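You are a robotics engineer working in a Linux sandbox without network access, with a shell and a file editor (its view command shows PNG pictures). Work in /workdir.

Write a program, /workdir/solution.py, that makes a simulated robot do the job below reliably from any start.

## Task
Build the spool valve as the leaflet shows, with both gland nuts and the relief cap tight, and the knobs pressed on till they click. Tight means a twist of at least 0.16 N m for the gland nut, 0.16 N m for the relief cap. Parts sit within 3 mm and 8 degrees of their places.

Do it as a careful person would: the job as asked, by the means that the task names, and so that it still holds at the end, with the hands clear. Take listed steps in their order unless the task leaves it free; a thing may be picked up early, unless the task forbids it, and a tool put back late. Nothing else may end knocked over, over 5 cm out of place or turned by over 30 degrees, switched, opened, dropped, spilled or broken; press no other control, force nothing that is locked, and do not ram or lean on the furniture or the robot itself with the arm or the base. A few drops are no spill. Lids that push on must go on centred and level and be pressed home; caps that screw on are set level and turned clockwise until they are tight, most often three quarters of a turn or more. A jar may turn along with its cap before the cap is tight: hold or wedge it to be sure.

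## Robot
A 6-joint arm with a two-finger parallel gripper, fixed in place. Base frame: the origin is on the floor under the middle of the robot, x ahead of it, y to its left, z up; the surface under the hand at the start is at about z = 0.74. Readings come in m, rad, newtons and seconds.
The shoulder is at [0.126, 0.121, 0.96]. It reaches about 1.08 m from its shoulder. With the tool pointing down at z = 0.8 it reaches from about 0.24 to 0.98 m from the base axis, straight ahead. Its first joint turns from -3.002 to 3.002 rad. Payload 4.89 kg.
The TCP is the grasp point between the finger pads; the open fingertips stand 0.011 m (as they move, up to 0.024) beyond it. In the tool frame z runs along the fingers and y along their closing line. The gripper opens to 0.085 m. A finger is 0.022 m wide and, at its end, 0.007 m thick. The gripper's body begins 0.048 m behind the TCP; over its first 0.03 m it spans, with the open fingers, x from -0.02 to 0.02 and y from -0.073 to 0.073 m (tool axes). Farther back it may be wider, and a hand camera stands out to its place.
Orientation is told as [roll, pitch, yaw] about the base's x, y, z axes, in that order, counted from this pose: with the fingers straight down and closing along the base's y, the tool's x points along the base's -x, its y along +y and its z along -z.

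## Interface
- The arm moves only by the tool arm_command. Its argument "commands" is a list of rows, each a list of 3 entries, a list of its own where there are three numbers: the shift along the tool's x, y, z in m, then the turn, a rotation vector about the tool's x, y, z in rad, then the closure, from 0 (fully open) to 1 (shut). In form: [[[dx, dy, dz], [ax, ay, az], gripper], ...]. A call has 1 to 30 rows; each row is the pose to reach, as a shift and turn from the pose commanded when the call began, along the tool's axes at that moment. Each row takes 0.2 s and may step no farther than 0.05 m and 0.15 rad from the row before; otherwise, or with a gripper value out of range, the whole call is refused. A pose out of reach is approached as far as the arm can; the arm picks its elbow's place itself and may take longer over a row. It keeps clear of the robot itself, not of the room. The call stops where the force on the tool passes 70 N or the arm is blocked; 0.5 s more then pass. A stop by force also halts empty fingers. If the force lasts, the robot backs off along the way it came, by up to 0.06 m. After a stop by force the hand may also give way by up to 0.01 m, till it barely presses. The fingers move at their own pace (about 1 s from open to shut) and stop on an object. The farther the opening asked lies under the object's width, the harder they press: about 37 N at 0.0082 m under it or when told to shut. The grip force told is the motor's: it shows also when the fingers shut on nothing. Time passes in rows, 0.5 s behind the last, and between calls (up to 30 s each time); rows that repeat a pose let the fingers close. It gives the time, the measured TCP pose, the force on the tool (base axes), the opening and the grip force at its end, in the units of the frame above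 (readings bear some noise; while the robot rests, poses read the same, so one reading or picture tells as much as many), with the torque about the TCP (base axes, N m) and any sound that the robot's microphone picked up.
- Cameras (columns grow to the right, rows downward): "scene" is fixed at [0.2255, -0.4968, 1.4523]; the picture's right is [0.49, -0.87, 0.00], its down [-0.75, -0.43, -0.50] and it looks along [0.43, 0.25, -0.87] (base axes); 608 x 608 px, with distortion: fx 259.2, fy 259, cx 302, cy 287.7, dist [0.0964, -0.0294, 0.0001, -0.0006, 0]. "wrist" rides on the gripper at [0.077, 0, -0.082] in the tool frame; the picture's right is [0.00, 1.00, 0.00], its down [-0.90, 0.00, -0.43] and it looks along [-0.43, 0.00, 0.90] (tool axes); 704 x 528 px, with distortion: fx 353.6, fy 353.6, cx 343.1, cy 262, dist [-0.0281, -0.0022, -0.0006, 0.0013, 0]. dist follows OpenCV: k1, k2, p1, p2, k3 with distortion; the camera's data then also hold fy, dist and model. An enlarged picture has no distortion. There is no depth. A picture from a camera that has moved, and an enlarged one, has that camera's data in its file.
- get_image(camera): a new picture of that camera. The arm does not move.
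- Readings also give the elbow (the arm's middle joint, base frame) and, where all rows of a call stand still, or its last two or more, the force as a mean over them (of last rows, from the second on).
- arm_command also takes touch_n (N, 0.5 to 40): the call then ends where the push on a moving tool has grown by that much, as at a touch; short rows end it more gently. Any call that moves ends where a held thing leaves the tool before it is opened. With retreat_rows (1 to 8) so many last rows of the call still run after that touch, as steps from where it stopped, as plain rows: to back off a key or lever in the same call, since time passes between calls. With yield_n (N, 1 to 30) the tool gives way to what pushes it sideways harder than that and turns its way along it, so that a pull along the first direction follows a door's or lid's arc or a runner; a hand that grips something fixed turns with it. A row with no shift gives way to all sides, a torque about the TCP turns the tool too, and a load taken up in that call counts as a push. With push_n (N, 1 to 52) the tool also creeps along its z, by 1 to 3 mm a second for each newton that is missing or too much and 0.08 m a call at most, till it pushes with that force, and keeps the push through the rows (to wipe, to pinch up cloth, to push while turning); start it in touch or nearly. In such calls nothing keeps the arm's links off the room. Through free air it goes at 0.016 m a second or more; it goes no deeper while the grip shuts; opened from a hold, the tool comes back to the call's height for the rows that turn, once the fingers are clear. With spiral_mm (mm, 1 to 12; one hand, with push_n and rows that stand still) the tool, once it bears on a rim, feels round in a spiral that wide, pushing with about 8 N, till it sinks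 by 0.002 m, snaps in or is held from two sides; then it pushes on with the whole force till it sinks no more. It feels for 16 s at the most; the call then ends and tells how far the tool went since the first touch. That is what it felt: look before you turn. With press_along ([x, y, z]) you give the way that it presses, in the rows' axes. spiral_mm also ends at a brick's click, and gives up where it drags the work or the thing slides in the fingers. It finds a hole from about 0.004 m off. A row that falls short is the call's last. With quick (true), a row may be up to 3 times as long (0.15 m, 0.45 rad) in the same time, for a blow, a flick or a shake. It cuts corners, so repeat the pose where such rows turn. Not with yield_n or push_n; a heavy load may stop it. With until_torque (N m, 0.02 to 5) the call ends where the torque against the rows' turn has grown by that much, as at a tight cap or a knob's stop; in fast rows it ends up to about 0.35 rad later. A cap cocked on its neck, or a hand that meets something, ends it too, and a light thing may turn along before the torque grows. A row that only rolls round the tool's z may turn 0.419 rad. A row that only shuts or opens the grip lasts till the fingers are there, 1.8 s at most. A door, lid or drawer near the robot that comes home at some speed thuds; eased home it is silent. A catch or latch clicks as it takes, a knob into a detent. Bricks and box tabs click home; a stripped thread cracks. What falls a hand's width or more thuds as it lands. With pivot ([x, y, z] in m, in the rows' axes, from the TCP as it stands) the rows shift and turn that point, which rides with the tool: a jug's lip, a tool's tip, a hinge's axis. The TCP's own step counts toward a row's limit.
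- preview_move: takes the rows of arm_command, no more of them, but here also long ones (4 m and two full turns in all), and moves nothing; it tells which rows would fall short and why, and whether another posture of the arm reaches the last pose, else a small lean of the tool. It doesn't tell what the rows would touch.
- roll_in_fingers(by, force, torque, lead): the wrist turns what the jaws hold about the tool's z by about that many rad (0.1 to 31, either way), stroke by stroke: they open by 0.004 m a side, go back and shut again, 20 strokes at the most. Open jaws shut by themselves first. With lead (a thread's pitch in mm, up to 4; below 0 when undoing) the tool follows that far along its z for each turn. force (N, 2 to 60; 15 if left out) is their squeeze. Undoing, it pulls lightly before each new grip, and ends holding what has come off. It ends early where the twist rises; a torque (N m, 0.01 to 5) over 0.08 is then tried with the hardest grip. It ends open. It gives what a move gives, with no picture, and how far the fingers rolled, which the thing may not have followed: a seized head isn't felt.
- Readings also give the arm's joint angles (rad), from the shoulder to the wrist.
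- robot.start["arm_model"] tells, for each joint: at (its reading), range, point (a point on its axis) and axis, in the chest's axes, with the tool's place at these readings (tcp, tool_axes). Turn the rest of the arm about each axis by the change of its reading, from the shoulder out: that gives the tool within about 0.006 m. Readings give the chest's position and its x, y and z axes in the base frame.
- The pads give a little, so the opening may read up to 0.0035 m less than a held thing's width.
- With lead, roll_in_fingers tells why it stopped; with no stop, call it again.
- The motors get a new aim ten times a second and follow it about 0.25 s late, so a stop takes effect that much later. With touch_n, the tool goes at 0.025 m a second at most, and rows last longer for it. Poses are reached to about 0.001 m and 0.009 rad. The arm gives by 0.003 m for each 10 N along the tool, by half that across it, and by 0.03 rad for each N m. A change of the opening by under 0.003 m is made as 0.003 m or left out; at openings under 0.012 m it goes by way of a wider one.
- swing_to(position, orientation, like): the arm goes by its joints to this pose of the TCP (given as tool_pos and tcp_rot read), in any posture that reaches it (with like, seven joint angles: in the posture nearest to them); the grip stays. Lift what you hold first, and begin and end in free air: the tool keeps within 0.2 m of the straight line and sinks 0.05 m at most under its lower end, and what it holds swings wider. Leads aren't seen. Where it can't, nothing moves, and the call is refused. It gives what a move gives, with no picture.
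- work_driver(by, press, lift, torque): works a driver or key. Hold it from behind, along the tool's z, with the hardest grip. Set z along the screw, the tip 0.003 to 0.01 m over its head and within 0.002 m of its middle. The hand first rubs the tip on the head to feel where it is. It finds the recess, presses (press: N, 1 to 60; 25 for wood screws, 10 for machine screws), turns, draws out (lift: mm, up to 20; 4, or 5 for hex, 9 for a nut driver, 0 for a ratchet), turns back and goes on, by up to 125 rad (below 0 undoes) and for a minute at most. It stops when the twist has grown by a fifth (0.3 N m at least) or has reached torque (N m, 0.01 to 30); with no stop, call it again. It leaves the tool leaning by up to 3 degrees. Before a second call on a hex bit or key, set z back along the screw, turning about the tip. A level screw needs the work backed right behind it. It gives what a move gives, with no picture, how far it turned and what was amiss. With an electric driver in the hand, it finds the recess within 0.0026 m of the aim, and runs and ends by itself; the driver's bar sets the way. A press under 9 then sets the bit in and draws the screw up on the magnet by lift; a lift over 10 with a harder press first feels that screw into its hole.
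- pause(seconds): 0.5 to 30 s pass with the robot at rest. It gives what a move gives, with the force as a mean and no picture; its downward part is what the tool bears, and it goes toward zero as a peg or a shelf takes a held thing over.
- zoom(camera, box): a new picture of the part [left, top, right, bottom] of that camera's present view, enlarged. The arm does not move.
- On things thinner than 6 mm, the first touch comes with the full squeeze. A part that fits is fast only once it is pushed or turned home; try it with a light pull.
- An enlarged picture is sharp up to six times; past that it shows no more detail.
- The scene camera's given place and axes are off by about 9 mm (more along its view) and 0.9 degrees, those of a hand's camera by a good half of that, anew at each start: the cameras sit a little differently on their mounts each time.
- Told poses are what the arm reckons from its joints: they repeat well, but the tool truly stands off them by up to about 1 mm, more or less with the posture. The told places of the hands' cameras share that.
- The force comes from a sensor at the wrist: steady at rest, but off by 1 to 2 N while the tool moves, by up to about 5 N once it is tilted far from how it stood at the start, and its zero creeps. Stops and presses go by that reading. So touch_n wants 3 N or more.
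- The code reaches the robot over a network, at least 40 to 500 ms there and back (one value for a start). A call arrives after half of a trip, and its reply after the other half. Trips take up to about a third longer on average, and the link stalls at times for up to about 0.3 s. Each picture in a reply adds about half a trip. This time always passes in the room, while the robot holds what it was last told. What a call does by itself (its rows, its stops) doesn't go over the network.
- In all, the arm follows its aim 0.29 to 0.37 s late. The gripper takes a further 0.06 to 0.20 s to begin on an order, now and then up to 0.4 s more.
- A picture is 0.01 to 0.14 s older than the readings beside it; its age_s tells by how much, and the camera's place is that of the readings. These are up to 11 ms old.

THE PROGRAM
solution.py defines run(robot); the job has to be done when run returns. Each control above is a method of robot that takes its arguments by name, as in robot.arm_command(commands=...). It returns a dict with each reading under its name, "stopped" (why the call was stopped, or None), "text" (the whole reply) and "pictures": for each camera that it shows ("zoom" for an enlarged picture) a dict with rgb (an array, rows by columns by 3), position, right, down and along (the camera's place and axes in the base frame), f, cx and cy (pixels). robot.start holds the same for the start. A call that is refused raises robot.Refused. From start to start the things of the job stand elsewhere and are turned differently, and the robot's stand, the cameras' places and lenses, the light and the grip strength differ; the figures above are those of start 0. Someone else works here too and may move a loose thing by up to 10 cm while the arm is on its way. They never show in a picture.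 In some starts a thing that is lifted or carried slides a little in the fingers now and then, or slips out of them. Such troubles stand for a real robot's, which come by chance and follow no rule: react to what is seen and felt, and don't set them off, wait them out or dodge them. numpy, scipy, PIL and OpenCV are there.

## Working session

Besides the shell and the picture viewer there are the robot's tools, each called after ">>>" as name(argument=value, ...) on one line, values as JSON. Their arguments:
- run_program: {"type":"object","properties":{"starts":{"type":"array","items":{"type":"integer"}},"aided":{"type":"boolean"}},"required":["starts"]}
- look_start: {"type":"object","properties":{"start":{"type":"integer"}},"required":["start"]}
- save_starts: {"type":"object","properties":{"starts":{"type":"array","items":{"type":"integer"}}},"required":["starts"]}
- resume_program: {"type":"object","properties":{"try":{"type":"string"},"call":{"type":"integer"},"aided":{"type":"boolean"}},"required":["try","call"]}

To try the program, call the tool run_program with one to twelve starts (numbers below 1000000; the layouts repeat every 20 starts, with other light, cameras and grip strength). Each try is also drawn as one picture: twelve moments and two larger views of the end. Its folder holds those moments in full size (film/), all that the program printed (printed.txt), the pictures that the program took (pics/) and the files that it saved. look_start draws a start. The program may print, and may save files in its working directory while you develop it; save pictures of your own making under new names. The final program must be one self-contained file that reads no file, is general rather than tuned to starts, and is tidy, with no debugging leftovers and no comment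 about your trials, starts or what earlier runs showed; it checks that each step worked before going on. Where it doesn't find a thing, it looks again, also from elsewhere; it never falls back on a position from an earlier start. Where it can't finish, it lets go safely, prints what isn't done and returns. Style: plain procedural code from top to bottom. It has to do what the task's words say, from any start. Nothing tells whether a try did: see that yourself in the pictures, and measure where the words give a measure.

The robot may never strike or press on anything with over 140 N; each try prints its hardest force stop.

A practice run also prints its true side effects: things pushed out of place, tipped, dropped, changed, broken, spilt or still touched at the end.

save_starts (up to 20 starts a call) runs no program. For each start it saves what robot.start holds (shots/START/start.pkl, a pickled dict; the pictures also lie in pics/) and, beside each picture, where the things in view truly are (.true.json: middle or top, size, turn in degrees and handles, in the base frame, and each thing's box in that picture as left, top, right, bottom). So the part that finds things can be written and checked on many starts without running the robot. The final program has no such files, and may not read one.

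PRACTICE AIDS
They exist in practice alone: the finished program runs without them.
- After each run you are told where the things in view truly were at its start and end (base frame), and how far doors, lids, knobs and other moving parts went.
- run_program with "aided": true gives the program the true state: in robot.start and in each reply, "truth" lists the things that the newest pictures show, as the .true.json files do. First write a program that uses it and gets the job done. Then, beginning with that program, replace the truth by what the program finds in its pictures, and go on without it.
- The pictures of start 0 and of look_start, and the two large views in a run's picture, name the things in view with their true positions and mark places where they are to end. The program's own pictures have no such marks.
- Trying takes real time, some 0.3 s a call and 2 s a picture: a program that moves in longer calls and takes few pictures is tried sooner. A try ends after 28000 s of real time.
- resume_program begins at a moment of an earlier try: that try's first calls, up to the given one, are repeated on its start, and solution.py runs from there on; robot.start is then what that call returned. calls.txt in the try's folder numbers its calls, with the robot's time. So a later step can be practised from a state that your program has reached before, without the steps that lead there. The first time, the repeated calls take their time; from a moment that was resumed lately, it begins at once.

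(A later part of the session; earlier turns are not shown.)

```bash
cd /workdir; cat src/a_head.py src/b_arm.py src/c_pictures.py
```

```text
"""Builds the spool valve of the leaflet with the arm and its wrist camera.

The program finds the bolted block, calibrates the wrist camera on it, surveys
the bench and then mounts the parts in the leaflet's order. Parts are found by
fitting their outlines to the edges in enlarged pictures. A part that lies or
is far away is first stood up on a free spot and then taken from above.

Lengths are in metres unless a name or a comment says otherwise.
"""
from contextlib import suppress
from functools import lru_cache
from itertools import product
from types import SimpleNamespace as Record

import cv2
import numpy as np
from scipy.optimize import least_squares
from scipy.spatial.transform import Rotation

MM = 0.001
UP = np.array([0.0, 0.0, 1.0])
BENCH = 0.74

# The arm and the hand.
SHOULDER = np.array([0.06, 0.0, 0.96])
UPPER_ARM, FOREARM, WRIST_LINK, SIDE_OFFSET, HAND_LENGTH = 0.425, 0.392, 0.1, 0.134, 0.242
WRIST_RADII = (0.042, 0.045, 0.06, 0.06, 0.055, 0.06, 0.05, 0.05)
ROLL_LIMIT = 2.95
FULL_GAP, PAD_HALF = 0.0852, 0.011
REACH = 1.15

# The wrist camera as told: place and axes (right, down, along) in the tool frame.
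CAMERA_PLACE = np.array([0.077, 0.0, -0.082])
CAMERA_AXES = np.array([[0.0, 1.0, 0.0], [-0.9031, 0.0, -0.4294], [-0.4294, 0.0, 0.9031]])

# The block. Heights count from the bench; the first two necks take the spools.
BLOCK_HALF, PLATE_HALF = (0.0995, 0.029), (0.124, 0.044)
PLATE_TOP, BLOCK_TOP, NECK_TOP = 0.008, 0.067, 0.077
NECK_PLACES, NECK_RADII = (0.068, 0.0, -0.068), (0.017, 0.017, 0.012)
BOLT_PLACES, BOLT_TOP = (0.1145, 0.034), 0.014
PLUGS_HALF, PLUGS_TOP = (0.092, 0.005), 0.036
WIDE_NECK = ((14.25, -0.9), (15.15, 0.0), (15.8, 0.0), (16.6, -0.8))
NARROW_NECK = ((8.3, -0.9), (9.2, 0.0), (10.8, 0.0), (11.6, -0.8))

# The other things on the bench, and the bench's map.
BOARD_TOP, TALLEST_PART = 0.012, 0.08
LEAFLET_HALF, LEAFLET_SLOPE = (0.097, 0.212), 1.45
FENCE = 0.45
CELL, MAP_SIZE = 0.002, 760


def shape(name, colour, steps, rims, width, hold, reversible=False):
    """A turned part, in mm: cylinders (radius, from, to), rims (radius, height), and how it is
    gripped: across what width, and how far above its foot the fingertips end."""
    return Record(name=name, colour=colour, steps=steps, rims=rims, reversible=reversible, width=width * MM,
                  hold=hold * MM, radius=max(step[0] for step in steps) * MM, length=steps[-1][2] * MM)


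KINDS = {
    "sleeve": shape("valve sleeve", "steel", [(14, 0, 55.5)],
                    [(14, z) for z in (1, 11.1, 13.5, 26.5, 29, 42, 44.4, 54.5)]
                    + [(r, z) for z in (0, 55.5) for r in (11.2, 13)] + [(10.2, 1), (10.2, 54.5)], 28, 38, True),
    "spring": shape("spool spring", "blue", [(9, 0, 22)], [(9, 0), (9, 22), (6.2, 0), (6.2, 22)], 18, 11, True),
    "spool": shape("stemmed spool", "steel",
                   [(10, 0, 7.5), (7, 7.5, 13.3), (10, 13.3, 20), (7, 20, 26), (10, 26, 33), (6.1, 33, 79)],
                   [(10, z) for z in (0.5, 7, 13.8, 19.5, 26.5, 32.5)] + [(6.1, 78), (5, 79)], 12.2, 54),
    "nut": shape("gland nut", "brass", [(21, 0, 15)], [(21, 0), (21, 15), (6.7, 14.7), (17, 0)], 42.5, 3),
    "knob": shape("spool knob", "black", [(12, 0, 12), (13, 12, 26)],
                  [(12, 0), (13, 14), (13, 23), (11.5, 25.7), (6.3, 0)], 26, 8),
    "ball": shape("steel ball", "glint", [(8, 0, 16)], [], 16, 2.5, True),
    "relief spring": shape("relief spring", "yellow", [(8, 0, 20)], [(8, 0), (8, 20), (5.2, 0), (5.2, 20)],
                           16, 10, True),
    "plunger": shape("bronze plunger", "bronze", [(8, 0, 16)], [(8, 0.8), (8, 15.2), (7.2, 16), (7.2, 0)], 16, 8, True),
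    "cap": shape("relief cap", "red", [(16, 0, 24)], [(16, 0), (16, 22.5), (14.5, 24), (12, 0)], 32.5, 8),
}

# The leaflet's steps: the part, its necks, and in mm over the bench the height of its foot
# where it first meets the valve, where it comes to rest by itself, and when it is home.
STEPS = (("sleeve", (0, 1), 77, 21.7, 21.7), ("spring", (0, 1), 77, 22, 22), ("spool", (0, 1), 77, 44, 44),
         ("nut", (0, 1), 123, 75, 70.5), ("knob", (0, 1), 123, 112, 111), ("ball", (2,), 77, 34, 34),
         ("relief spring", (2,), 77, 48, 48), ("plunger", (2,), 77, 68, 68), ("cap", (2,), 84, 75, 70.5))
THREADED, SUNKEN = ("nut", "cap"), ("spring", "ball", "relief spring")
PITCH, STROKE, TIGHT, TIGHT_ENOUGH = 0.0015, 1.6, 0.26, 0.2

arm = Record()
world = Record()


class Stuck(Exception):
    """The job cannot go on."""


def unit(vector):
    return vector / np.linalg.norm(vector, axis=-1, keepdims=True)


def heading(angle):
    return np.array([np.cos(angle), np.sin(angle), 0.0])


def turned(rotation_vector):
    return Rotation.from_rotvec(rotation_vector).as_matrix()


def twist_between(axes, other_axes):
    return float(np.arccos(np.clip((np.trace(axes.T @ other_axes) - 1) / 2, -1, 1)))


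def bearing_of(vector):
    return float(np.arctan2(vector[1], vector[0]))


def flat_distance(a, b):
    return float(np.hypot(a[0] - b[0], a[1] - b[1]))


# ---------------------------------------------------------------- moving the arm

def attitude(yaw, lean=0.0):
    """Tool axes for a yaw; a positive lean tips the fingers along the yaw, with the camera under them."""
    return turned(yaw * UP) @ turned([0.0, -lean, 0.0]) @ np.diag([-1.0, 1.0, -1.0])


def wrist_axes(place, tool_z):
    """The arm's plane (its outward and sideward axes) and the wrist link's direction."""
    wrist = place - HAND_LENGTH * tool_z - SHOULDER
    swing = np.arctan2(wrist[1], wrist[0]) - np.arcsin(min(1.0, SIDE_OFFSET / np.hypot(*wrist[:2])))
    outward, sideward = heading(swing), heading(swing + np.pi / 2)
    return outward, sideward, unit(np.cross(tool_z, sideward))


def wrist_roll(place, axes):
    link = wrist_axes(place, axes[:, 2])[2]
    return float(np.arctan2(np.cross(-link, axes[:, 0]) @ axes[:, 2], -link @ axes[:, 0]))


def arm_points(place, axes):
    """Middles of the wrist's joints and the forearm, or None if the pose is out of reach."""
    outward, sideward, link = wrist_axes(place, axes[:, 2])
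    wrist = place - HAND_LENGTH * axes[:, 2]
    bend = wrist - WRIST_LINK * link
    reach = bend - SIDE_OFFSET * sideward - SHOULDER
    span = np.linalg.norm(reach)
    if not 0.25 < span < UPPER_ARM + FOREARM - 0.008 or reach @ outward < 0.16:
        return None
    if abs(wrist_roll(place, axes)) > ROLL_LIMIT or abs(axes[:, 2] @ sideward) > 0.9:
        return None
    foot = (span ** 2 + UPPER_ARM ** 2 - FOREARM ** 2) / (2 * span)
    elbow = SHOULDER + unit(reach) * foot + np.cross(unit(reach), sideward) * np.sqrt(UPPER_ARM ** 2 - foot ** 2)
    end = SHOULDER + reach
    return np.array([wrist + 0.1 * axes[:, 2], wrist + 0.05 * axes[:, 2], wrist, bend, (bend + end) / 2, end,
                     (3 * end + elbow) / 4, (end + elbow) / 2])


def tip_reach(gap):
    """How far the fingertips stand beyond the TCP at this opening."""
    return np.sqrt(0.0575 ** 2 - (gap / 2 - 0.0057) ** 2) - 0.033


def measured_place():
    return np.array(arm.reading["tool_pos"]) - arm.bias


def measured_axes():
    return Rotation.from_euler("xyz", arm.reading["tcp_rot"]).as_matrix() @ attitude(0.0)


def trust_reading():
    arm.place, arm.axes = measured_place(), measured_axes()


def send(poses, **options):
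    """Run rows given as base-frame poses; tell whether the arm got through all of them."""
    closure = float(np.clip(1 - arm.gap / FULL_GAP, 0, 1))
    rows = [[(arm.axes.T @ (place - arm.place)).tolist(),
             Rotation.from_matrix(arm.axes.T @ axes).as_rotvec().tolist(), closure] for place, axes in poses]
    arm.reading = arm.robot.arm_command(commands=rows, **options)
    arm.clicked |= "snap" in str(arm.reading.get("heard")) or "click" in str(arm.reading.get("heard"))
    if arm.reading["stopped"] or "out of reach" in arm.reading["text"]:
        trust_reading()
        return False
    arm.place, arm.axes = poses[-1]
    return True


def path(start, end, step=0.045, turn=0.13):
    """Poses from start to end that swing round the base and keep the wrist's roll in its range."""
    (p0, r0), (p1, r1) = start, end
    roll0, roll1 = wrist_roll(p0, r0), wrist_roll(p1, r1)
    radii = [flat_distance(p, SHOULDER) for p in (p0, p1)]
    bearings = [np.arctan2(p[1], p[0] - SHOULDER[0]) for p in (p0, p1)]
    swing = abs(bearings[1] - bearings[0])
    length = np.linalg.norm([swing * max(radii), radii[1] - radii[0], p1[2] - p0[2]])
    count = max(1, int(np.ceil(length / step)))
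    while True:
        poses = []
        for s in np.arange(1, count + 1) / count:
            place = SHOULDER + np.interp(s, (0, 1), radii) * heading(np.interp(s, (0, 1), bearings))
            place[2] = p0[2] + s * (p1[2] - p0[2])
            z = unit(r0[:, 2] + s * (r1[:, 2] - r0[:, 2]))
            x = turned(z * (roll0 + s * (roll1 - roll0))) @ -wrist_axes(place, z)[2]
            poses.append((place, np.column_stack([x, np.cross(z, x), z])))
        chain = Rotation.from_matrix([r0] + [axes for _, axes in poses])
        largest = (chain[:-1].inv() * chain[1:]).magnitude().max()
        if largest <= turn:
            return poses
        count = int(np.ceil(count * largest / turn))


def follow(poses):
    """Run a path through free air and come to rest at its end."""
    poses = poses + poses[-1:]
    for first in range(0, len(poses), 18):
        if not send(poses[first:first + 18]):
            return False
    trust_reading()
    return True


def glide(place, axes=None, step=0.04, turn=0.13, **options):
    """A short straight move by dead reckoning; after a stop the tool is reckoned to be on that line."""
    start, old = arm.place, arm.axes
    way, spin = place - start, Rotation.from_matrix(old.T @ (old if axes is None else axes)).as_rotvec()
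    count = int(np.clip(np.ceil(max(np.linalg.norm(way) / step, np.linalg.norm(spin) / turn)), 1, 28))
    poses = [(start + way * (i + 1) / count, old @ turned(spin * (i + 1) / count)) for i in range(count)]
    if send(poses + poses[-1:], **options):
        return True
    if np.linalg.norm(spin) < 0.05:
        arm.place, arm.axes = start + unit(way) * (unit(way) @ (arm.place - start)), old
    return False


def lower(depth, touch=4.0):
    """Go straight down gently; tell whether the way was free."""
    return glide(arm.place - depth * UP, step=0.004, touch_n=touch)


def push(force, **options):
    send([(arm.place, arm.axes)] * 3, push_n=force, **options)
    arm.place = measured_place()


def set_gap(gap):
    """Drive the fingers to an opening and tell the opening reached."""
    arm.gap = gap
    send([(arm.place, arm.axes)] * 2)
    return arm.reading["finger_gap"]


# ---------------------------------------------------------------- pictures

def make_view(rgb, place, axes, focus, centre):
    """A pinhole picture with its edge field; a gradient's angle is doubled so that its sign is lost."""
    light = cv2.GaussianBlur(np.log(rgb.astype(np.float32) + 20), (0, 0), 0.8)
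    gx, gy = (cv2.Sobel(light, cv2.CV_32F, *order, scale=1 / 8) for order in ((1, 0), (0, 1)))
    edges = np.dstack([(gx * gx - gy * gy).mean(2), (2 * gx * gy).mean(2)])
    power = np.linalg.norm(edges, axis=2, keepdims=True) + 1e-12
    edges *= 1 / (power + 0.035 * np.sqrt(power))
    return Record(rgb=rgb, edges=edges, place=place, axes=axes, focus=focus, centre=np.array(centre))


def corrected(view, mount):
    """The view with its camera moved by a shift and a turn along the camera's own axes."""
    moved = {"place": view.place + view.axes.T @ mount[:3], "axes": turned(mount[3:]).T @ view.axes}
    return Record(**{**vars(view), **moved})


def photo(box):
    picture = arm.robot.zoom(camera="wrist", box=[int(round(b)) for b in box])["pictures"]["zoom"]
    left, _, right = np.linalg.svd([picture["right"], picture["down"], picture["along"]])
    view = make_view(picture["rgb"], np.array(picture["position"]), left @ right, picture["f"],
                     (picture["cx"], picture["cy"]))
    tool_axes = view.axes.T @ CAMERA_AXES
    tool_place = view.place - tool_axes @ CAMERA_PLACE
    view.tool = (tool_place, tool_axes)
    arm.biases.append(np.array(arm.reading["tool_pos"]) - tool_place)
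    arm.bias = np.mean(arm.biases, axis=0)
    return corrected(view, world.mount)


def wrist_camera(place, axes):
    """The wrist camera, without a picture, for a pose of the tool."""
    lens = arm.robot.start["pictures"]["wrist"]
    told = Record(place=place + axes @ CAMERA_PLACE, axes=CAMERA_AXES @ axes.T, focus=lens["f"],
                  centre=np.array([lens["cx"], lens["cy"]]))
    return corrected(told, world.mount)


def photo_of(point, field):
    """An enlarged picture that shows so wide a field round a point."""
    camera = wrist_camera(arm.place, arm.axes)
    half = np.clip(field * pixels_per_metre(camera, point) / 2, 56, 350) * np.array([1, 0.75])
    middle = np.clip(project(camera, point), half, np.array([704, 528]) - half)
    return photo(np.r_[middle - half, middle + half])


def viewpoint(point, distance, axes, pitch=0.0):
    """Where the TCP stands if the camera sees the point from that far, so many radians above its axis."""
    ray = CAMERA_AXES[2] * np.cos(pitch) - CAMERA_AXES[1] * np.sin(pitch)
    return point - axes @ (CAMERA_PLACE + distance * ray)


def project(view, points):
    local = (points - view.place) @ view.axes.T
    return view.centre + view.focus * local[..., :2] / np.maximum(local[..., 2:], 0.01)


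def on_level(view, pixels, height):
    """The points at a height that these pixels show."""
    slopes = (np.asarray(pixels, float) - view.centre) / view.focus
    rays = slopes @ view.axes[:2] + view.axes[2]
    return view.place + rays * (height - view.place[2]) / np.minimum(rays[..., 2:], -0.05)


def pixels_per_metre(view, point):
    return view.focus / max(0.01, (point - view.place) @ view.axes[2])


def in_picture(view, pixels, border=2):
    return np.all((pixels >= border) & (pixels < np.array(view.rgb.shape[1::-1]) - border), axis=-1)


def sample(image, pixels):
    return cv2.remap(image, np.clip(pixels, -9, 9999).astype(np.float32), None, cv2.INTER_LINEAR)


def from_above(view, height, pixel):
    """The view as a camera at the same place, looking straight down, would show it at a scale."""
    rows, columns = view.rgb.shape[:2]
    corners = on_level(view, [(0, 0), (columns, 0), (columns, rows), (0, rows)], height)[:, :2]
    corners = np.clip(corners, view.place[:2] - 0.7, view.place[:2] + 0.7)
    low, high = corners.min(0), corners.max(0)
    above = Record(place=view.place, axes=np.diag([1.0, -1.0, -1.0]), focus=(view.place[2] - height) / pixel,
                   centre=np.array([view.place[0] - low[0], high[1] - view.place[1]]) / pixel)
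    grid = np.dstack(np.meshgrid(*(np.arange(n) for n in ((high - low) / pixel).astype(int))))
    source = project(view, on_level(above, grid, height)).astype(np.float32)
    soft = cv2.GaussianBlur(view.rgb, (0, 0), max(0.3, 0.35 * pixel * view.focus / (view.place[2] - height)))
    rgb = cv2.remap(soft, source, None, cv2.INTER_LINEAR, borderMode=cv2.BORDER_REPLICATE)
    above = make_view(rgb, above.place, above.axes, above.focus, above.centre)
    above.edges *= in_picture(view, source)[..., None]
    return above


# An outline is a tuple (points, tangents, weights); hidden points weigh nothing.

def joined(outlines):
    return tuple(np.concatenate(pieces) for pieces in zip(*outlines))


def ring(centre, radius, count):
    outward = np.array([heading(angle) for angle in np.linspace(0, 2 * np.pi, count, endpoint=False)])
    return centre + radius * outward, np.cross(UP, outward), np.ones(count)


def line(start, end, count):
    shares = (np.arange(count)[:, None] + 0.5) / count
    return start + shares * (end - start), np.tile(unit(end - start), (count, 1)), np.ones(count)


def rectangle(centre, yaw, half):
    along, across = heading(yaw) * half[0], heading(yaw + np.pi / 2) * half[1]
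    return np.array([centre + a * along + b * across for a, b in ((1, 1), (-1, 1), (-1, -1), (1, -1))])


def border(corners, spacing):
    return joined(line(a, b, int(round(np.linalg.norm(b - a) / spacing)))
                  for a, b in zip(corners, np.roll(corners, -1, axis=0)))


def traced(view, outline):
    """An outline's pixels, their normals, and the normals with doubled angles."""
    points, tangents, _ = outline
    pixels = project(view, points)
    along = unit(project(view, points + 1e-4 * tangents) - pixels + 1e-9)
    normals = along[:, ::-1] * [1, -1]
    doubled = np.column_stack([normals[:, 0] ** 2 - normals[:, 1] ** 2, 2 * normals[:, 0] * normals[:, 1]])
    return pixels, normals, doubled


def edge_response(view, outline):
    """How well edges run along each point of an outline (about 0 by chance, 1 at best), and its weight."""
    pixels, normals, doubled = traced(view, outline)
    slack = max(1, int(0.4 * MM * pixels_per_metre(view, outline[0][0])))
    response = (sample(view.edges, pixels + np.arange(-slack, slack + 1)[:, None, None] * normals) * doubled).sum(-1)
    return response.max(0), outline[2] * in_picture(view, pixels)


def edge_score(view, outline):
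    response, weights = edge_response(view, outline)
    return float(weights @ response / max(weights.sum(), 0.6 * len(weights)))


def slide(view, outline, reach, count=1, least=-1.0):
    """The shifts in pixels, within a reach, that lay the outline best on the edges, with their scores."""
    shown = outline[2] > 0
    pixels, _, doubled = traced(view, [column[shown] for column in outline])
    cells, reach = np.rint(pixels).astype(int), reach.astype(int)
    low = cells.min(0)
    template = np.zeros((*(cells.max(0) - low + 1)[::-1], 2), np.float32)
    np.add.at(template, tuple((cells - low).T[::-1]), doubled / len(cells))
    size = 2 * reach + template.shape[1::-1]
    window = cv2.warpAffine(view.edges, np.column_stack([np.eye(2), reach - low]), tuple(size.tolist()))
    scores = cv2.matchTemplate(window, template, cv2.TM_CCORR)
    peaks = []
    for _ in range(count):
        _, score, _, spot = cv2.minMaxLoc(scores)
        if score > least:
            peaks.append((spot - reach, score))
        cv2.circle(scores, spot, 12, -1.0, -1)
    return peaks


def align(scene, guess, spread, widths):
    """Adjust parameters, known to within a spread, till outlines lie on edges.

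    scene(parameters) lists pairs of a view and an outline. Each round looks for
    edges within one of the widths on either side of the outline.
    """
    values, spread = np.array(guess, float), np.array(spread, float)
    nudges = np.minimum(spread, 1e-3) * 0.05
    steps = np.linspace(-2, 2, 17)[:, None]
    for width in widths:
        pairs = scene(values)
        nudged = [scene(values + nudge) for nudge in np.diag(nudges)]
        normal_matrix, pull = np.diag(spread ** -2), (guess - values) / spread ** 2
        for k, (view, outline) in enumerate(pairs):
            pixels, normals, doubled = traced(view, outline)
            scale = pixels_per_metre(view, outline[0].mean(0))
            reach = max(1.5, width * scale)
            response = (sample(view.edges, pixels + (reach * steps)[..., None] * normals) * doubled).sum(-1)
            votes = np.maximum(response, 0) ** 4 * np.exp(-steps ** 2 / 2)
            offsets = reach * (votes * steps).sum(0) / (votes.sum(0) + 1e-9)
            weights = outline[2] * in_picture(view, pixels) * np.sqrt(votes.max(0)) / reach ** 2
            slopes = np.column_stack([((project(other[k][0], other[k][1][0]) - pixels) * normals).sum(1) / nudge
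                                      for other, nudge in zip(nudged, nudges)])
            normal_matrix = normal_matrix + slopes.T @ (weights[:, None] * slopes)
            pull = pull + slopes.T @ (weights * offsets)
        values = values + np.linalg.solve(normal_matrix, pull)
    return values
```

```bash
cd /workdir; cat src/d_block.py src/e_parts.py
```

```text
# ---------------------------------------------------------------- the block

def neck_outline(index, top):
    rims = NARROW_NECK if index == 2 else WIDE_NECK
    return joined(ring(top + rise * MM * UP, radius * MM, 36) for radius, rise in rims)


def neck_tops(block):
    """The middles of the necks' tops for a block given as x, y, the bench's height, and yaw."""
    return np.array([block[:3] + NECK_TOP * UP + place * heading(block[3]) for place in NECK_PLACES])


def block_outline(block):
    edge = border(rectangle(block[:3] + BLOCK_TOP * UP, block[3], BLOCK_HALF), 0.0015)
    return joined([edge] + [neck_outline(k, top) for k, top in enumerate(neck_tops(block))])


def spot_block(view, bench, yaws):
    """The best place for the block in a picture, and its score."""
    above = from_above(view, bench + BLOCK_TOP, 1.2 * MM)
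    above.edges = cv2.GaussianBlur(above.edges, (0, 0), 1.3)
    middle = on_level(above, np.array(above.rgb.shape[1::-1]) / 2, bench + BLOCK_TOP)
    trials = []
    for yaw in yaws:
        block = np.r_[middle[:2], bench, yaw]
        (offset, score), = slide(above, block_outline(block), np.array(above.rgb.shape[1::-1]) / 2)
        trials.append((score, block + np.r_[offset * [1, -1] * 1.2 * MM, 0, 0]))
    fits = []
    for _, block in sorted(trials, key=lambda trial: -trial[0])[:4]:
        block = align(lambda b: [(view, block_outline(b))], block, (0.02, 0.02, 0.03, 0.1),
                      np.geomspace(3 * MM, 0.5 * MM, 10))
        scores = [edge_score(view, neck_outline(k, top)) for k, top in enumerate(neck_tops(block))]
        fits.append((min(edge_score(view, block_outline(block)), 1.3 * np.mean(scores)), block))
    return max(fits, key=lambda fit: fit[0])


def find_block():
    """Scan the reach of the arm, beginning where the fixed camera points, till the block shows."""
    scene = arm.robot.start["pictures"]["scene"]
    aim = scene["position"] + scene["along"] * (BENCH - scene["position"][2]) / scene["along"][2]
    first = np.arctan2(aim[1], aim[0] - SHOULDER[0])
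    for radius in (0.72, 0.5, 0.9):
        for bearing in first + np.array([0.0, 0.5, -0.5, 1.0, -1.0, 1.6, -1.6]):
            axes = attitude(bearing)
            place = viewpoint(np.r_[SHOULDER[:2], BENCH] + radius * heading(bearing), 0.46, axes, 0.22)
            if abs(bearing) > 1.7 or not travel(place, axes):
                continue
            score, block = spot_block(photo((0, 0, 704, 528)), BENCH, np.arange(0, 2 * np.pi, 0.05))
            if score > 0.3:
                view = photo_of(neck_tops(block)[1], 0.3)
                score, block = spot_block(view, block[2], block[3] + np.array([-0.04, 0, 0.04, np.pi]))
                if score > 0.5:
                    return block, view
    raise Stuck("the valve block was not found")


def calibrate(block, first_view):
    """Work out how the wrist camera sits on its mount, and the block's pose, from many sides."""
    facing = block[3] + np.pi / 2
    if heading(facing) @ block[:3] < 0:
        facing += np.pi
    sightings = [(first_view, block)]
    for turn, lean, distance in ((2.6, 0.0, 0.34), (1.57, -0.35, 0.24), (1.57, 0.2, 0.3), (0.0, 0.25, 0.3),
                                 (0.0, -0.4, 0.22), (-1.57, 0.0, 0.2), (-2.6, -0.3, 0.26), (-1.2, 0.2, 0.33),
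                                 (0.0, 0.0, 0.19)):
        axes = attitude(facing + turn, lean)
        middle = neck_tops(block)[1]
        place = viewpoint(middle, distance, axes, 0.15)
        if not travel(place, axes):
            continue
        view = photo_of(middle, 0.25)
        score, seen = spot_block(view, block[2], block[3] + np.array([-0.03, 0.0, 0.03]))
        if score > 0.35:
            sightings.append((view, seen))
    if len(sightings) < 5:
        raise Stuck("the block was not seen from enough sides to calibrate the camera")

    def misfit(values):
        errors = [(project(corrected(view, values[4:]), neck_tops(values[:4])) - project(view, neck_tops(seen)))
                  / pixels_per_metre(view, seen[:3]) / MM for view, seen in sightings]
        return np.r_[np.ravel(errors), values[4:] / 0.03]

    values = least_squares(misfit, np.r_[block, np.zeros(6)], loss="soft_l1", f_scale=0.5, x_scale=MM).x
    values = align(lambda v: [(corrected(view, v[4:]), block_outline(v[:4])) for view, _ in sightings], values,
                   np.full(10, 0.005), np.geomspace(1.2 * MM, 0.4 * MM, 8))
    world.block, world.bench, world.mount, world.facing = values[:4], values[2], values[4:], facing
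    world.necks = neck_tops(world.block)
    return [corrected(view, world.mount) for view, _ in sightings]


# ---------------------------------------------------------------- the parts' shapes

@lru_cache(maxsize=None)
def own_outline(kind):
    """A part's rims and flanks about its middle, with z along its axis and y toward the eye."""
    shape = KINDS[kind]
    pieces = [ring(z * MM * UP, r * MM, int(4 * r) + 12) for r, z in shape.rims]
    pieces += [line(np.array([x, 0, z0]) * MM, np.array([x, 0, z1]) * MM, int((z1 - z0) / 1.2) + 1)
               for r, z0, z1 in shape.steps for x in (r, -r)]
    points, tangents, _ = joined(pieces)
    return points - shape.length / 2 * UP, tangents


def ball_outline(centre, sight):
    """The ball's rim and the line where it mirrors the horizon."""
    level = ring(np.zeros(3), 1.0, 40)[0]
    first = unit(np.cross(sight, [0.0, 1.0, 0.0]))
    rim, horizon = level[:, :2] @ np.array([first, np.cross(sight, first)]), unit(level + sight)
    tangents = [unit(np.roll(curve, -1, axis=0) - np.roll(curve, 1, axis=0)) for curve in (rim, horizon)]
    return centre + KINDS["ball"].radius * np.vstack([rim, horizon]), np.vstack(tangents), np.ones(80)


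def part_outline(kind, centre, axis, eye):
    """A part's outline as seen from a point."""
    sight = eye - centre
    if kind == "ball":
        return ball_outline(centre, unit(sight))
    points, tangents = own_outline(kind)
    front = unit(sight - axis * (sight @ axis))
    frame = np.array([front[[1, 2, 0]] * axis[[2, 0, 1]] - front[[2, 0, 1]] * axis[[1, 2, 0]], front, axis])
    rays = frame @ sight - points
    radius, low, high = (np.array(KINDS[kind].steps).T * MM)[..., None]
    ends = [(z - KINDS[kind].length / 2 - points[:, 2]) / (rays[:, 2] + 1e-12) for z in (low + 1.1 * MM, high - 1.1 * MM)]
    enter, leave = np.minimum(*ends), np.maximum(*ends)
    nearest = -(points[:, :2] * rays[:, :2]).sum(1) / ((rays[:, :2] ** 2).sum(1) + 1e-12)
    share = np.clip(nearest, np.maximum(enter, 0), leave)
    inside = np.hypot(points[:, 0] + share * rays[:, 0], points[:, 1] + share * rays[:, 1]) < radius - 0.15 * MM
    hidden = (inside & (leave > 0)).any(0)
    return centre + points @ frame, tangents @ frame, 1.0 - hidden


def postures(kind):
    """The ways in which a part can rest, as directions of its axis from foot to top."""
    if kind == "ball":
        return [UP]
    count = int(KINDS[kind].length / 0.0035) + 4
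    lying = [heading(angle) for angle in np.arange(count) * np.pi / count]
    if KINDS[kind].reversible:
        return [UP] + lying
    return [UP] + lying + [-axis for axis in lying] + ([] if kind == "spool" else [-UP])


def spine(part):
    """Points along a part's axis; seen from above, the part reaches its radius beyond them."""
    shape = KINDS[part.kind]
    return part.centre + np.outer(np.linspace(-1, 1, 7), part.axis) * max(0, shape.length / 2 - shape.radius * 0.8)


def rest_height(kind, axis):
    """How high a part's middle is over what it rests on."""
    shape = KINDS[kind]
    if kind == "ball":
        return shape.radius
    return shape.length / 2 * abs(axis[2]) + shape.radius * np.hypot(*axis[:2])


def floor_of(part):
    return part.centre[2] - rest_height(part.kind, part.axis)


def colours(view):
    """Masks of a view's colours, judged against the colour of the bench."""
    if not hasattr(view, "colours"):
        light = np.log(cv2.GaussianBlur(view.rgb, (0, 0), 1.0).astype(np.float32) + 8) - world.bench_colour
        red, blue, level = light[..., 0] - light[..., 1], light[..., 2] - light[..., 1], light.mean(2)
        green = (abs(red) < 0.04) & (abs(blue) < 0.04) & (abs(level) < 0.6)
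        if green.mean() > 0.15:
            level -= np.clip(np.median(level[green]), -0.25, 0.25)
        grey, warm = np.hypot(red - 0.05, blue - 0.03) < 0.22, (blue < -0.3) & (red > 0.08)
        view.colours = {
            "blue": blue > 0.3, "red": (red > 0.55) & (blue > -0.35), "yellow": warm & (blue < -0.86),
            "bronze": warm & (red > -0.55 * blue), "brass": warm & (red <= -0.55 * blue) & (blue > -0.92),
            "black": grey & (level < -0.42) & (level > -1.3), "steel": grey, "cream": grey & (level > 0.36) & (red > 0.04),
            "glint": grey & ((view.rgb[..., 1] > 235) | (level - cv2.blur(level, (45, 45)) > 0.55)) & (level > 0.45),
            "bench": (np.hypot(red, blue) < 0.09) & (level > -0.6) & (level < 0.33)}
    return view.colours


def behind_block(points, eye):
    """Which of the points the block, or what is mounted on it, hides from the eye."""
    boxes = [((-BLOCK_HALF[0], -BLOCK_HALF[1], 0), (*BLOCK_HALF, BLOCK_TOP - 2 * MM))]
    boxes += [((NECK_PLACES[neck] - radius, -radius, BLOCK_TOP), (NECK_PLACES[neck] + radius, radius, top))
              for neck, radius, top in world.mounted]
    along = heading(world.block[3])
    frame = np.array([along, (-along[1], along[0], 0), UP]).T
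    start, way = ((points - world.block[:3]) @ frame)[..., None, :], ((eye - points) @ frame + 1e-9)[..., None, :]
    ends = [(corner - start) / way for corner in np.array(boxes).transpose(1, 0, 2)]
    return (np.maximum(np.minimum(*ends).max(-1), 0) < np.maximum(*ends).min(-1)).any(-1)


def seen_outline(view, kind, centre, axis):
    points, tangents, weights = part_outline(kind, centre, axis, view.place)
    return points, tangents, weights * ~behind_block(points, view.place)


def colour_score(view, kind, centre, axis):
    """How far a part's colour fills its place in the picture and ends at its outline."""
    points = part_outline(kind, centre, axis, view.place)[0]
    inner = np.zeros(view.rgb.shape[:2], np.uint8)
    cv2.fillConvexPoly(inner, cv2.convexHull(np.rint(project(view, points)).astype(np.int32)), 1)
    x, y, width, height = cv2.boundingRect(inner)
    pad = int(4 * MM * pixels_per_metre(view, centre)) + 1
    window = np.s_[max(0, y - pad):y + height + pad, max(0, x - pad):x + width + pad]
    inner, masks, colour = inner[window], colours(view), KINDS[kind].colour
    if not inner.any():
        return 0.0
    outer = cv2.distanceTransform(1 - inner, cv2.DIST_L2, 3)
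    outer = (outer > pad / 3) & (outer < pad)
    filled = masks[colour][window][inner > 0].mean()
    if colour == "steel":
        return float(min(1, filled / 0.8) * min(1, 1.8 - 1.7 * masks["cream"][window][inner > 0].mean()))
    spilt = masks[colour][window][outer].mean() if outer.any() else 0.0
    if colour == "glint":
        busy = (np.linalg.norm(view.edges[window][outer], axis=1) > 0.7).mean() if outer.any() else 0.0
        return float(min(1, filled / 0.025) * (1 - busy) * (1 - spilt) * masks["steel"][window][inner > 0].mean())
    return float(min(1, filled / 0.6) * (1 - spilt * (0.25 if colour == "black" else 0.8)))


def showing(views, kind, centre, axis):
    """The views that show most of a part in that place."""
    found = []
    for view in views:
        if in_picture(view, project(view, centre)):
            points, _, weights = part_outline(kind, centre, axis, view.place)
            shown = in_picture(view, project(view, points)) & ~behind_block(points, view.place)
            if weights @ shown > 0.55 * weights.sum():
                found.append(view)
    return found


def part_score(views, kind, centre, axis):
    """How well a part in this pose explains the views; its top and its foot both have to show."""
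    found, shown = np.zeros(2), np.full(2, 1e-9)
    for view in views:
        outline = seen_outline(view, kind, centre, axis)
        response, weights = edge_response(view, outline)
        upper = (outline[0] - centre) @ axis > 0
        halves = np.array([upper, ~upper]) * weights
        found += halves @ response * colour_score(view, kind, centre, axis)
        shown += halves.sum(1)
    trust = shown / (shown + 8 * len(views))
    return float(np.exp(trust @ np.log(np.maximum(found / shown, 0.02)) / max(trust.sum(), 1e-9))) if views else 0.0


def fit_part(views, part):
    """Refine where a part rests on its floor, and score it."""
    def pose(values):
        return part.kind, np.r_[values[:2], part.centre[2]], turned(values[2] * UP) @ part.axis

    kind, centre, axis = pose(align(lambda v: [(view, seen_outline(view, *pose(v))) for view in views],
                                    np.r_[part.centre[:2], 0], (0.01, 0.01, 0.2), np.geomspace(1.6 * MM, 0.3 * MM, 7)))
    return Record(kind=kind, centre=centre, axis=axis, score=part_score(views, kind, centre, axis), placed=False)


def can_rest(part):
    """Whether the part has a floor under it and is in the way of nothing fixed."""
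    foot = floor_of(part)
    beside, over = distances(world.floors + world.studs + world.leaflet, np.c_[spine(part)[:, :2], np.full(7, foot)])
    clash = (over < -3 * MM) & (beside < 0.7 * KINDS[part.kind].radius - 2 * MM)
    carried = ((abs(over[3]) < 2 * MM) & (beside[3] < 4 * MM))[:len(world.floors)].any()
    return not clash.any() and (carried or foot < world.bench + 2 * MM)


def blurred(view):
    """The view at about 0.8 mm a pixel with its edges spread out, for rough searches."""
    if not hasattr(view, "blurred"):
        middle = on_level(view, np.array(view.rgb.shape[1::-1]) / 2, world.bench + 0.015)
        factor = min(1.0, 1 / (0.8 * MM * pixels_per_metre(view, middle)))
        rgb = cv2.resize(view.rgb, None, fx=factor, fy=factor, interpolation=cv2.INTER_AREA)
        view.blurred = make_view(rgb, view.place, view.axes, view.focus * factor, (view.centre + 0.5) * factor - 0.5)
        view.blurred.edges = cv2.GaussianBlur(view.blurred.edges, (0, 0), 1.0)
    return view.blurred


def guesses(view, views, kind, spot, reach):
    """Rough poses of a part near a spot, searched in one view and rated in all."""
    rough = blurred(view)
    found = []
    for floor in floors_near(spot, reach):
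        for axis in postures(kind):
            centre = np.r_[spot[:2], floor + rest_height(kind, axis)]
            outline = seen_outline(view, kind, centre, axis)
            if outline[2].sum() < 12:
                continue
            half = np.full(2, reach * pixels_per_metre(rough, centre))
            for offset, score in slide(rough, outline, half, 3 if axis[2] else 2, 0.13):
                place = on_level(rough, project(rough, centre) + offset, centre[2])
                found.append(Record(kind=kind, centre=place, axis=axis, score=score))
    found = [guess for guess in sorted(found, key=lambda guess: -guess.score) if can_rest(guess)]
    found = [guess for guess in found if guess.axis[2]] + [guess for guess in found if not guess.axis[2]][:5]
    for guess in found:
        pose = kind, guess.centre, guess.axis
        guess.score = part_score([blurred(other) for other in showing(views, *pose)], *pose)
    return found


def worth_a_search(view, kind, spot, reach):
    """Whether the picture holds the part's colour round a spot; for steel, sharp edges do."""
    scale = pixels_per_metre(view, spot)
    low, high = (np.maximum(0, project(view, spot) + sign * reach * scale).astype(int) for sign in (-1, 1))
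    window = np.s_[low[1]:high[1], low[0]:high[0]]
    colour, masks = KINDS[kind].colour, colours(view)
    if colour == "steel":
        other = (masks["cream"][window] | ~masks["steel"][window]).astype(np.uint8)
        other = cv2.dilate(cv2.erode(other, None, iterations=int(3 * MM * scale)), None, iterations=int(5 * MM * scale))
        sharp = (np.linalg.norm(view.edges[window], axis=2) > 0.6) & (other == 0)
        return sharp.sum() / scale > 0.012
    return masks[colour][window].sum() / scale ** 2 > {"black": 80, "glint": 2}.get(colour, 20) * MM ** 2


def overlap(first, second):
    """Whether two parts would be in each other's way."""
    nearest = np.linalg.norm(spine(first)[:, None, :2] - spine(second)[:, :2], axis=2).min()
    return nearest < 0.6 * (KINDS[first.kind].radius + KINDS[second.kind].radius)


def detect(views, wanted, spots, reach=0.026):
    """The loose parts that the views show round some spots; wanted tells how many of each kind there are."""
    rough = []
    for spot in spots:
        spot = np.r_[spot[:2], world.bench + 0.02]
        near = [view for view in views if in_picture(view, project(view, spot), 0)]
        near.sort(key=lambda view: np.abs(project(view, spot) / view.rgb.shape[1::-1] - 0.5).max()
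                  + behind_block(spot - 0.015 * UP, view.place))
        if near and floors_near(spot, reach):
            for kind in wanted:
                if worth_a_search(near[0], kind, spot, reach):
                    rough += guesses(near[0], views, kind, spot, reach)
    fits = []
    for kind, count in wanted.items():
        tried = []
        for guess in sorted((g for g in rough if g.kind == kind and g.score > 0.1), key=lambda g: -g.score):
            if len(tried) < 4 * count + 2 and not any(
                    np.linalg.norm(guess.centre - old.centre) < 4 * MM and guess.axis @ old.axis > 0.9 for old in tried):
                tried.append(guess)
        fits += [fit_part(showing(views, kind, guess.centre, guess.axis), guess) for guess in tried]
    parts = []
    for fit in sorted(fits, key=lambda fit: -fit.score * (KINDS[fit.kind].length * KINDS[fit.kind].radius) ** 0.2):
        if fit.score > 0.17 and can_rest(fit) and not any(overlap(fit, part) for part in parts):
            parts.append(fit)
    return sorted(parts, key=lambda part: -part.score)
```

```bash
cd /workdir; cat src/f_bench.py src/g_survey.py
```

```text
# ---------------------------------------------------------------- what stands on the bench

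def solid(centre, yaw, half, top, rounding=0.0, slope=0.0):
    """An obstacle: a rounded box from the bench up to a top, which may rise along the yaw."""
    return np.array([centre[0], centre[1], yaw, half[0], half[1], rounding, top, slope])


def distances(solids, points):
    """From each point to each solid: the distance seen from above, and the height over its top."""
    x, y, yaw, half_x, half_y, rounding, top, slope = np.array(solids).T
    dx, dy = points[..., 0, None] - x, points[..., 1, None] - y
    along, across = dx * np.cos(yaw) + dy * np.sin(yaw), dy * np.cos(yaw) - dx * np.sin(yaw)
    out_x, out_y = abs(along) - half_x, abs(across) - half_y
    beside = np.hypot(np.maximum(out_x, 0), np.maximum(out_y, 0)) + np.minimum(np.maximum(out_x, out_y), 0)
    over = points[..., 2, None] - top - slope * (np.minimum(along, half_x) + half_x)
    return beside - rounding, over / np.hypot(1, slope)


def floors_near(spot, reach):
    """The heights at which a part may rest near a spot."""
    solids = world.floors + world.leaflet
    beside = distances(solids, np.asarray(spot))[0]
    buried = max([solid[6] + solid[7] for solid, gap in zip(solids, beside) if gap < -reach], default=0)
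    tops = {world.bench} | {solid[6] for solid, gap in zip(world.floors, beside) if gap < reach}
    return sorted(top for top in tops if top >= buried)


def map_cells(points):
    return np.clip((points[..., :2] - world.block[:2]) / CELL + MAP_SIZE / 2, 0, MAP_SIZE - 1).astype(int)


def map_points(cells):
    return (np.asarray(cells) - MAP_SIZE / 2 + 0.5) * CELL + world.block[:2]


def colour_map(views, colour, height):
    """For each cell of the bench's map, how many views show it and how many of them in that colour."""
    cells = np.dstack(np.meshgrid(np.arange(MAP_SIZE), np.arange(MAP_SIZE), indexing="ij"))
    points = np.dstack([map_points(cells), np.full((MAP_SIZE, MAP_SIZE), world.bench + height)])
    seen, coloured = np.zeros((2, MAP_SIZE, MAP_SIZE), int)
    for view in views:
        pixels = project(view, points)
        shown = in_picture(view, pixels)
        seen[shown] += 1
        coloured[shown] += colours(view)[colour][tuple(pixels[shown].astype(int).T[::-1])]
    return seen, coloured


def map_fixtures(views):
    """Enter the block, the cream boards and the leaflet as obstacles."""
    world.floors = [solid(world.block, world.block[3], PLATE_HALF, world.bench + PLATE_TOP),
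                    solid(world.block, world.block[3], BLOCK_HALF, world.bench + BLOCK_TOP)]
    world.studs = [solid(bolt, 0, (0, 0), world.bench + BOLT_TOP)
                   for bolt in rectangle(world.block[:3], world.block[3], BOLT_PLACES)]
    world.studs += [solid(top, 0, (0, 0), top[2], radius) for top, radius in zip(world.necks, NECK_RADII)]
    world.guards = [solid(bolt, 0, (0, 0), world.bench + BOLT_TOP, 0.007) for bolt in world.studs[:4]]
    world.guards += [solid(world.block[:3] - 0.029 * heading(world.facing), world.block[3], PLUGS_HALF,
                           world.bench + PLUGS_TOP),
                     solid(world.block[:3] + (FENCE + 0.5) * heading(world.facing), world.facing, (0.5, 2.0), 3.0)]
    world.leaflet = []
    seen, cream = colour_map(views, "cream", 0.01)
    mask = ((cream > 0) & (cream >= 0.6 * seen)).astype(np.uint8)
    cv2.fillConvexPoly(mask, map_cells(rectangle(world.block[:3], world.block[3], PLATE_HALF))[:, ::-1], 0)
    mask = cv2.morphologyEx(mask, cv2.MORPH_CLOSE, np.ones((3, 3), np.uint8))
    for contour in cv2.findContours(mask, cv2.RETR_EXTERNAL, cv2.CHAIN_APPROX_NONE)[0]:
        points = map_points(contour[:, 0, ::-1]).astype(np.float32)
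        centre, size, angle = cv2.minAreaRect(points)
        if max(size) > 0.3:
            world.leaflet += leaflet_behind(points)
        elif max(size) > 0.1 and min(size) > 0.035 and cv2.contourArea(points) > 0.6 * size[0] * size[1]:
            world.floors.append(solid(centre, np.radians(angle), np.array(size) / 2 + MM, world.bench + BOARD_TOP))


def leaflet_behind(points):
    """The slope that rises behind the straight front edge of a large cream patch."""
    yaws = world.facing + np.arange(-0.8, 0.8, 0.004)
    depths = points @ np.array([np.cos(yaws), np.sin(yaws)])
    on_edge = depths < np.percentile(depths, 1, axis=0) + 4 * MM
    best = on_edge.sum(0).argmax()
    back, side = heading(yaws[best])[:2], heading(yaws[best] + np.pi / 2)[:2]
    ends = np.percentile(points[on_edge[:, best]] @ side, (0, 100))
    if np.ptp(ends) < 0.2:
        return []
    front = np.median(depths[on_edge[:, best], best]) - 0.002
    half_width = max(np.ptp(ends) / 2, LEAFLET_HALF[1] + max(0, LEAFLET_HALF[1] - np.ptp(ends) / 2))
    return [solid((front + LEAFLET_HALF[0]) * back + ends.mean() * side, yaws[best], (LEAFLET_HALF[0], half_width),
                  world.bench, slope=LEAFLET_SLOPE)]


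def part_solids(part):
    shape = KINDS[part.kind]
    if abs(part.axis[2]) > 0.7 or part.kind == "ball":
        foot = part.centre[2] - shape.length / 2
        steps = shape.steps if part.axis[2] > 0 else [(shape.radius / MM, 0, shape.length / MM)]
        return [solid(part.centre, 0, (0, 0), foot + top * MM, radius * MM) for radius, _, top in steps]
    return [solid(part.centre + part.axis * ((low + high) * MM - shape.length) / 2, np.arctan2(*part.axis[1::-1]),
                  ((high - low) * MM / 2, radius * MM), part.centre[2] + radius * MM)
            for radius, low, high in shape.steps]


def fixed_solids():
    mounted = [solid(world.necks[neck], 0, (0, 0), world.bench + top, radius) for neck, radius, top in world.mounted]
    bench = solid(SHOULDER, 0, (3.0, 3.0), world.bench)
    return [bench] + world.floors + world.studs + world.guards + world.leaflet + mounted


def loose_solids(but=None):
    return [solid for part in world.parts if part is not but and part.sure for solid in part_solids(part)]


# ---------------------------------------------------------------- keeping clear

@lru_cache(maxsize=None)
def hand_spheres(narrow, wide):
    """Spheres (x, y, z, radius) that wrap the hand while its opening goes from narrow to wide."""
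    spheres = [(0.083, 0, -0.094, 0.021), (0.055, 0, -0.108, 0.012), (-0.048, 0, -0.093, 0.022), (0, 0, -0.115, 0.042)]
    for rise, half, thick in ((0, 0.011, 0.007), (0.008, 0.011, 0.009), (0.018, 0.011, 0.012), (0.03, 0.012, 0.014),
                              (0.038, 0.0195, 0.024), (0.047, 0.0195, 0.032), (0.065, 0.0195, 0.033),
                              (0.09, 0.02, 0.033)):
        inner = narrow / 2 if rise < 0.06 else 0
        spheres += [(x, side * y, tip_reach(narrow) - rise, 0) for x in np.linspace(-half, half, 5)
                    for y in np.linspace(inner, wide / 2 + thick, 3 if rise < 0.035 else 5) for side in (1, -1)]
    return np.array(spheres)


def held_spheres(hold):
    shape = KINDS[hold.kind]
    return np.array([np.r_[hold.centre + hold.axis * along, shape.radius]
                     for along in np.linspace(-1, 1, 5) * max(0, shape.length / 2 - shape.radius / 2)])


def room(place, axes, spheres, solids):
    """The least distance of the hand and wrist from the solids; height counts threefold."""
    wrist = arm_points(place, axes)
    if wrist is None:
        return -1.0
    if not solids:
        return 1.0
    points = np.vstack([place + spheres[:, :3] @ axes.T, wrist])
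    radii = np.r_[spheres[:, 3], WRIST_RADII][:, None]
    beside, over = distances(solids, points)
    beside, over = beside - radii, 3 * (over - radii)
    return float(np.where((beside > 0) & (over > 0), np.hypot(beside, over), np.maximum(beside, over)).min())


def climb(place, axes, level):
    """Poses from this one straight up to a level, drawn toward the base where the arm is too short."""
    poses = [(place, axes)]
    while place[2] < level - 0.1 * MM:
        place = place + min(0.035, level - place[2]) * UP
        inward = unit((SHOULDER - place) * [1, 1, 0])
        place = next((place + pull * inward for pull in np.arange(0, 0.031, 0.005)
                      if arm_points(place + pull * inward, axes) is not None), place)
        poses.append((place, axes))
    return poses


def route(start, end, spheres, solids):
    """The lowest free way up, across and down between two poses, or None."""
    level = max(start[0][2], end[0][2])
    while level < max(start[0][2], end[0][2], world.bench + 0.36) + 0.01:
        up, down = climb(*start, level), climb(*end, level)
        if all(room(*pose, spheres, solids) > 0.024 for pose in path(up[-1], down[-1], 0.012, 0.1)):
            return up[1:] + path(up[-1], down[-1]) + down[-2::-1]
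        level += 0.015
    return None


def travel(place, axes):
    """Take the hand, and what it holds, clear of everything to a pose; tell whether it got there."""
    if arm_points(place, axes) is None:
        return False
    gap = round(max(arm.gap, arm.reading["finger_gap"]), 3)
    spheres = hand_spheres(gap, gap)
    if arm.hold:
        spheres = np.vstack([spheres, held_spheres(arm.hold)])
    solids = fixed_solids() + loose_solids() + [solid(SHOULDER, 0, (3.0, 3.0), world.bench + TALLEST_PART)]
    start, end = (arm.place, arm.axes), (place, axes)
    poses = route(start, end, spheres, solids)
    if poses is None:
        bearing = np.arctan2(*(arm.place + place - 2 * SHOULDER)[1::-1])
        between = np.r_[SHOULDER[:2], world.bench + 0.3] + 0.55 * heading(bearing), attitude(bearing)
        legs = route(start, between, spheres, solids), route(between, end, spheres, solids)
        poses = legs[0] + legs[1] if all(legs) else None
    return poses is not None and follow(poses)


# ---------------------------------------------------------------- finding the loose parts

def bench_point(along, across):
    """A point of the bench: so far along the block from its middle, and so far behind it."""
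    return world.block[:3] + along * heading(world.block[3]) + across * heading(world.facing)


def overview(point, height=0.42, turns=(0.0, 0.5, -0.5), leans=(-0.1, 0.1, -0.3, 0.3, 0.5, 0.7)):
    """A picture of the bench round a point from above, as a list that is empty if none can be had."""
    arm.gap = FULL_GAP
    for lean, turn in product(leans, turns):
        axes = attitude(world.facing + turn, lean)
        if travel(viewpoint(point, height / np.cos(0.16 + lean), axes, 0.285), axes):
            return [photo((135, 0, 551, 312))]
    return []


def views_behind_block():
    """Pictures along the block's far wall, which hides what stands at its foot from the robot's side."""
    views = []
    for side in (1, -1):
        point = bench_point(0, 0.09) + 0.05 * heading(world.facing + side * np.pi / 2)
        views += overview(point, 0.3, side * np.array([1.57, 2.0, 1.2]), (0.0, -0.2, 0.2))
    return views


def note_parts(views, spots):
    """Replace what is known of the parts round some spots by what the views show there."""
    spots = np.array([spot for spot in spots if flat_distance(spot, SHOULDER) < REACH
                      and any(in_picture(view, project(view, spot), 0) for view in views)])
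    if not len(spots):
        return
    found = detect(views, {kind: count for kind, count in world.wanted.items() if count}, spots)
    for part in world.parts:
        searched = min(flat_distance(spot, part.centre) for spot in spots) < 0.03
        missed = searched and len(showing(views, part.kind, part.centre, part.axis)) > 1
        if not missed and not any(overlap(part, other) for other in found):
            found.append(part)
    world.parts = sorted(found, key=lambda part: -part.score)
    for kind, count in world.wanted.items():
        for rank, part in enumerate(part for part in world.parts if part.kind == kind):
            part.sure = rank < count or part.score > 0.5


def survey(round_number, earlier=()):
    """Look over the bench; later rounds look from other places and farther out."""
    wider = 1 + 0.2 * round_number
    columns = np.linspace(-0.46, 0.46, 5 + round_number) * wider
    views = []
    for row, across in enumerate(np.linspace(-0.18, 0.18, 3 + round_number) * wider):
        for along in columns[::(-1) ** row]:
            views += overview(bench_point(along, across))
    if not views:
        raise Stuck("the bench could not be looked over")
    if earlier:
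        pixels = np.vstack([view.rgb[::8, ::8].reshape(-1, 3) for view in views])
        world.bench_colour = np.median(np.log(pixels + 8.0), axis=0)
        map_fixtures(views)
    seen, bare = colour_map(views, "bench", 0.0)
    world.open_space = cv2.distanceTransform((bare > 0.4 * seen).astype(np.uint8), cv2.DIST_L2, 5) * CELL
    note_parts(views + views_behind_block() + list(earlier),
               [bench_point(0.04 * i, 0.04 * j) for i in range(-19, 20) for j in range(-11, 11)])


def search_near(point):
    """Look again, from several sides, at the bench round a point."""
    point = np.r_[point[:2], world.bench]
    along, across = heading(world.block[3]), heading(world.facing)
    views = [view for offset in (-0.08 * along - 0.05 * across, 0.08 * along - 0.05 * across, 0.09 * across)
             for view in overview(point + offset)]
    if flat_distance(point, bench_point(0, 0.05)) < 0.25:
        views += views_behind_block()
    note_parts(views, [point + 0.04 * (i * along + j * across) for i in range(-5, 6) for j in range(-4, 5)])


def setbacks_at(point, within=0.012):
    """The tool's axes in the attempts that came to nothing at a place."""
    return [axes for place, axes in world.setbacks if flat_distance(place, point) < within]


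def next_part(kind, neck):
    """The part of a kind to go for; while none is known, the bench is looked over again."""
    for round_number, least in enumerate((0.4, 0.3, 0.22, 0.17)):
        if round_number:
            survey(round_number - 1)
        known = [part for part in world.parts if part.kind == kind and part.score > least
                 and len(setbacks_at(part.centre)) < 3 + round_number]
        if known:
            best = max(part.score for part in known)
            return min((part for part in known if part.score > 0.7 * best or part.placed),
                       key=lambda part: flat_distance(part.centre, world.necks[neck])
                       + len(setbacks_at(part.centre)) - part.placed)
    raise Stuck(f"no {KINDS[kind].name} was found that the hand can take")
```

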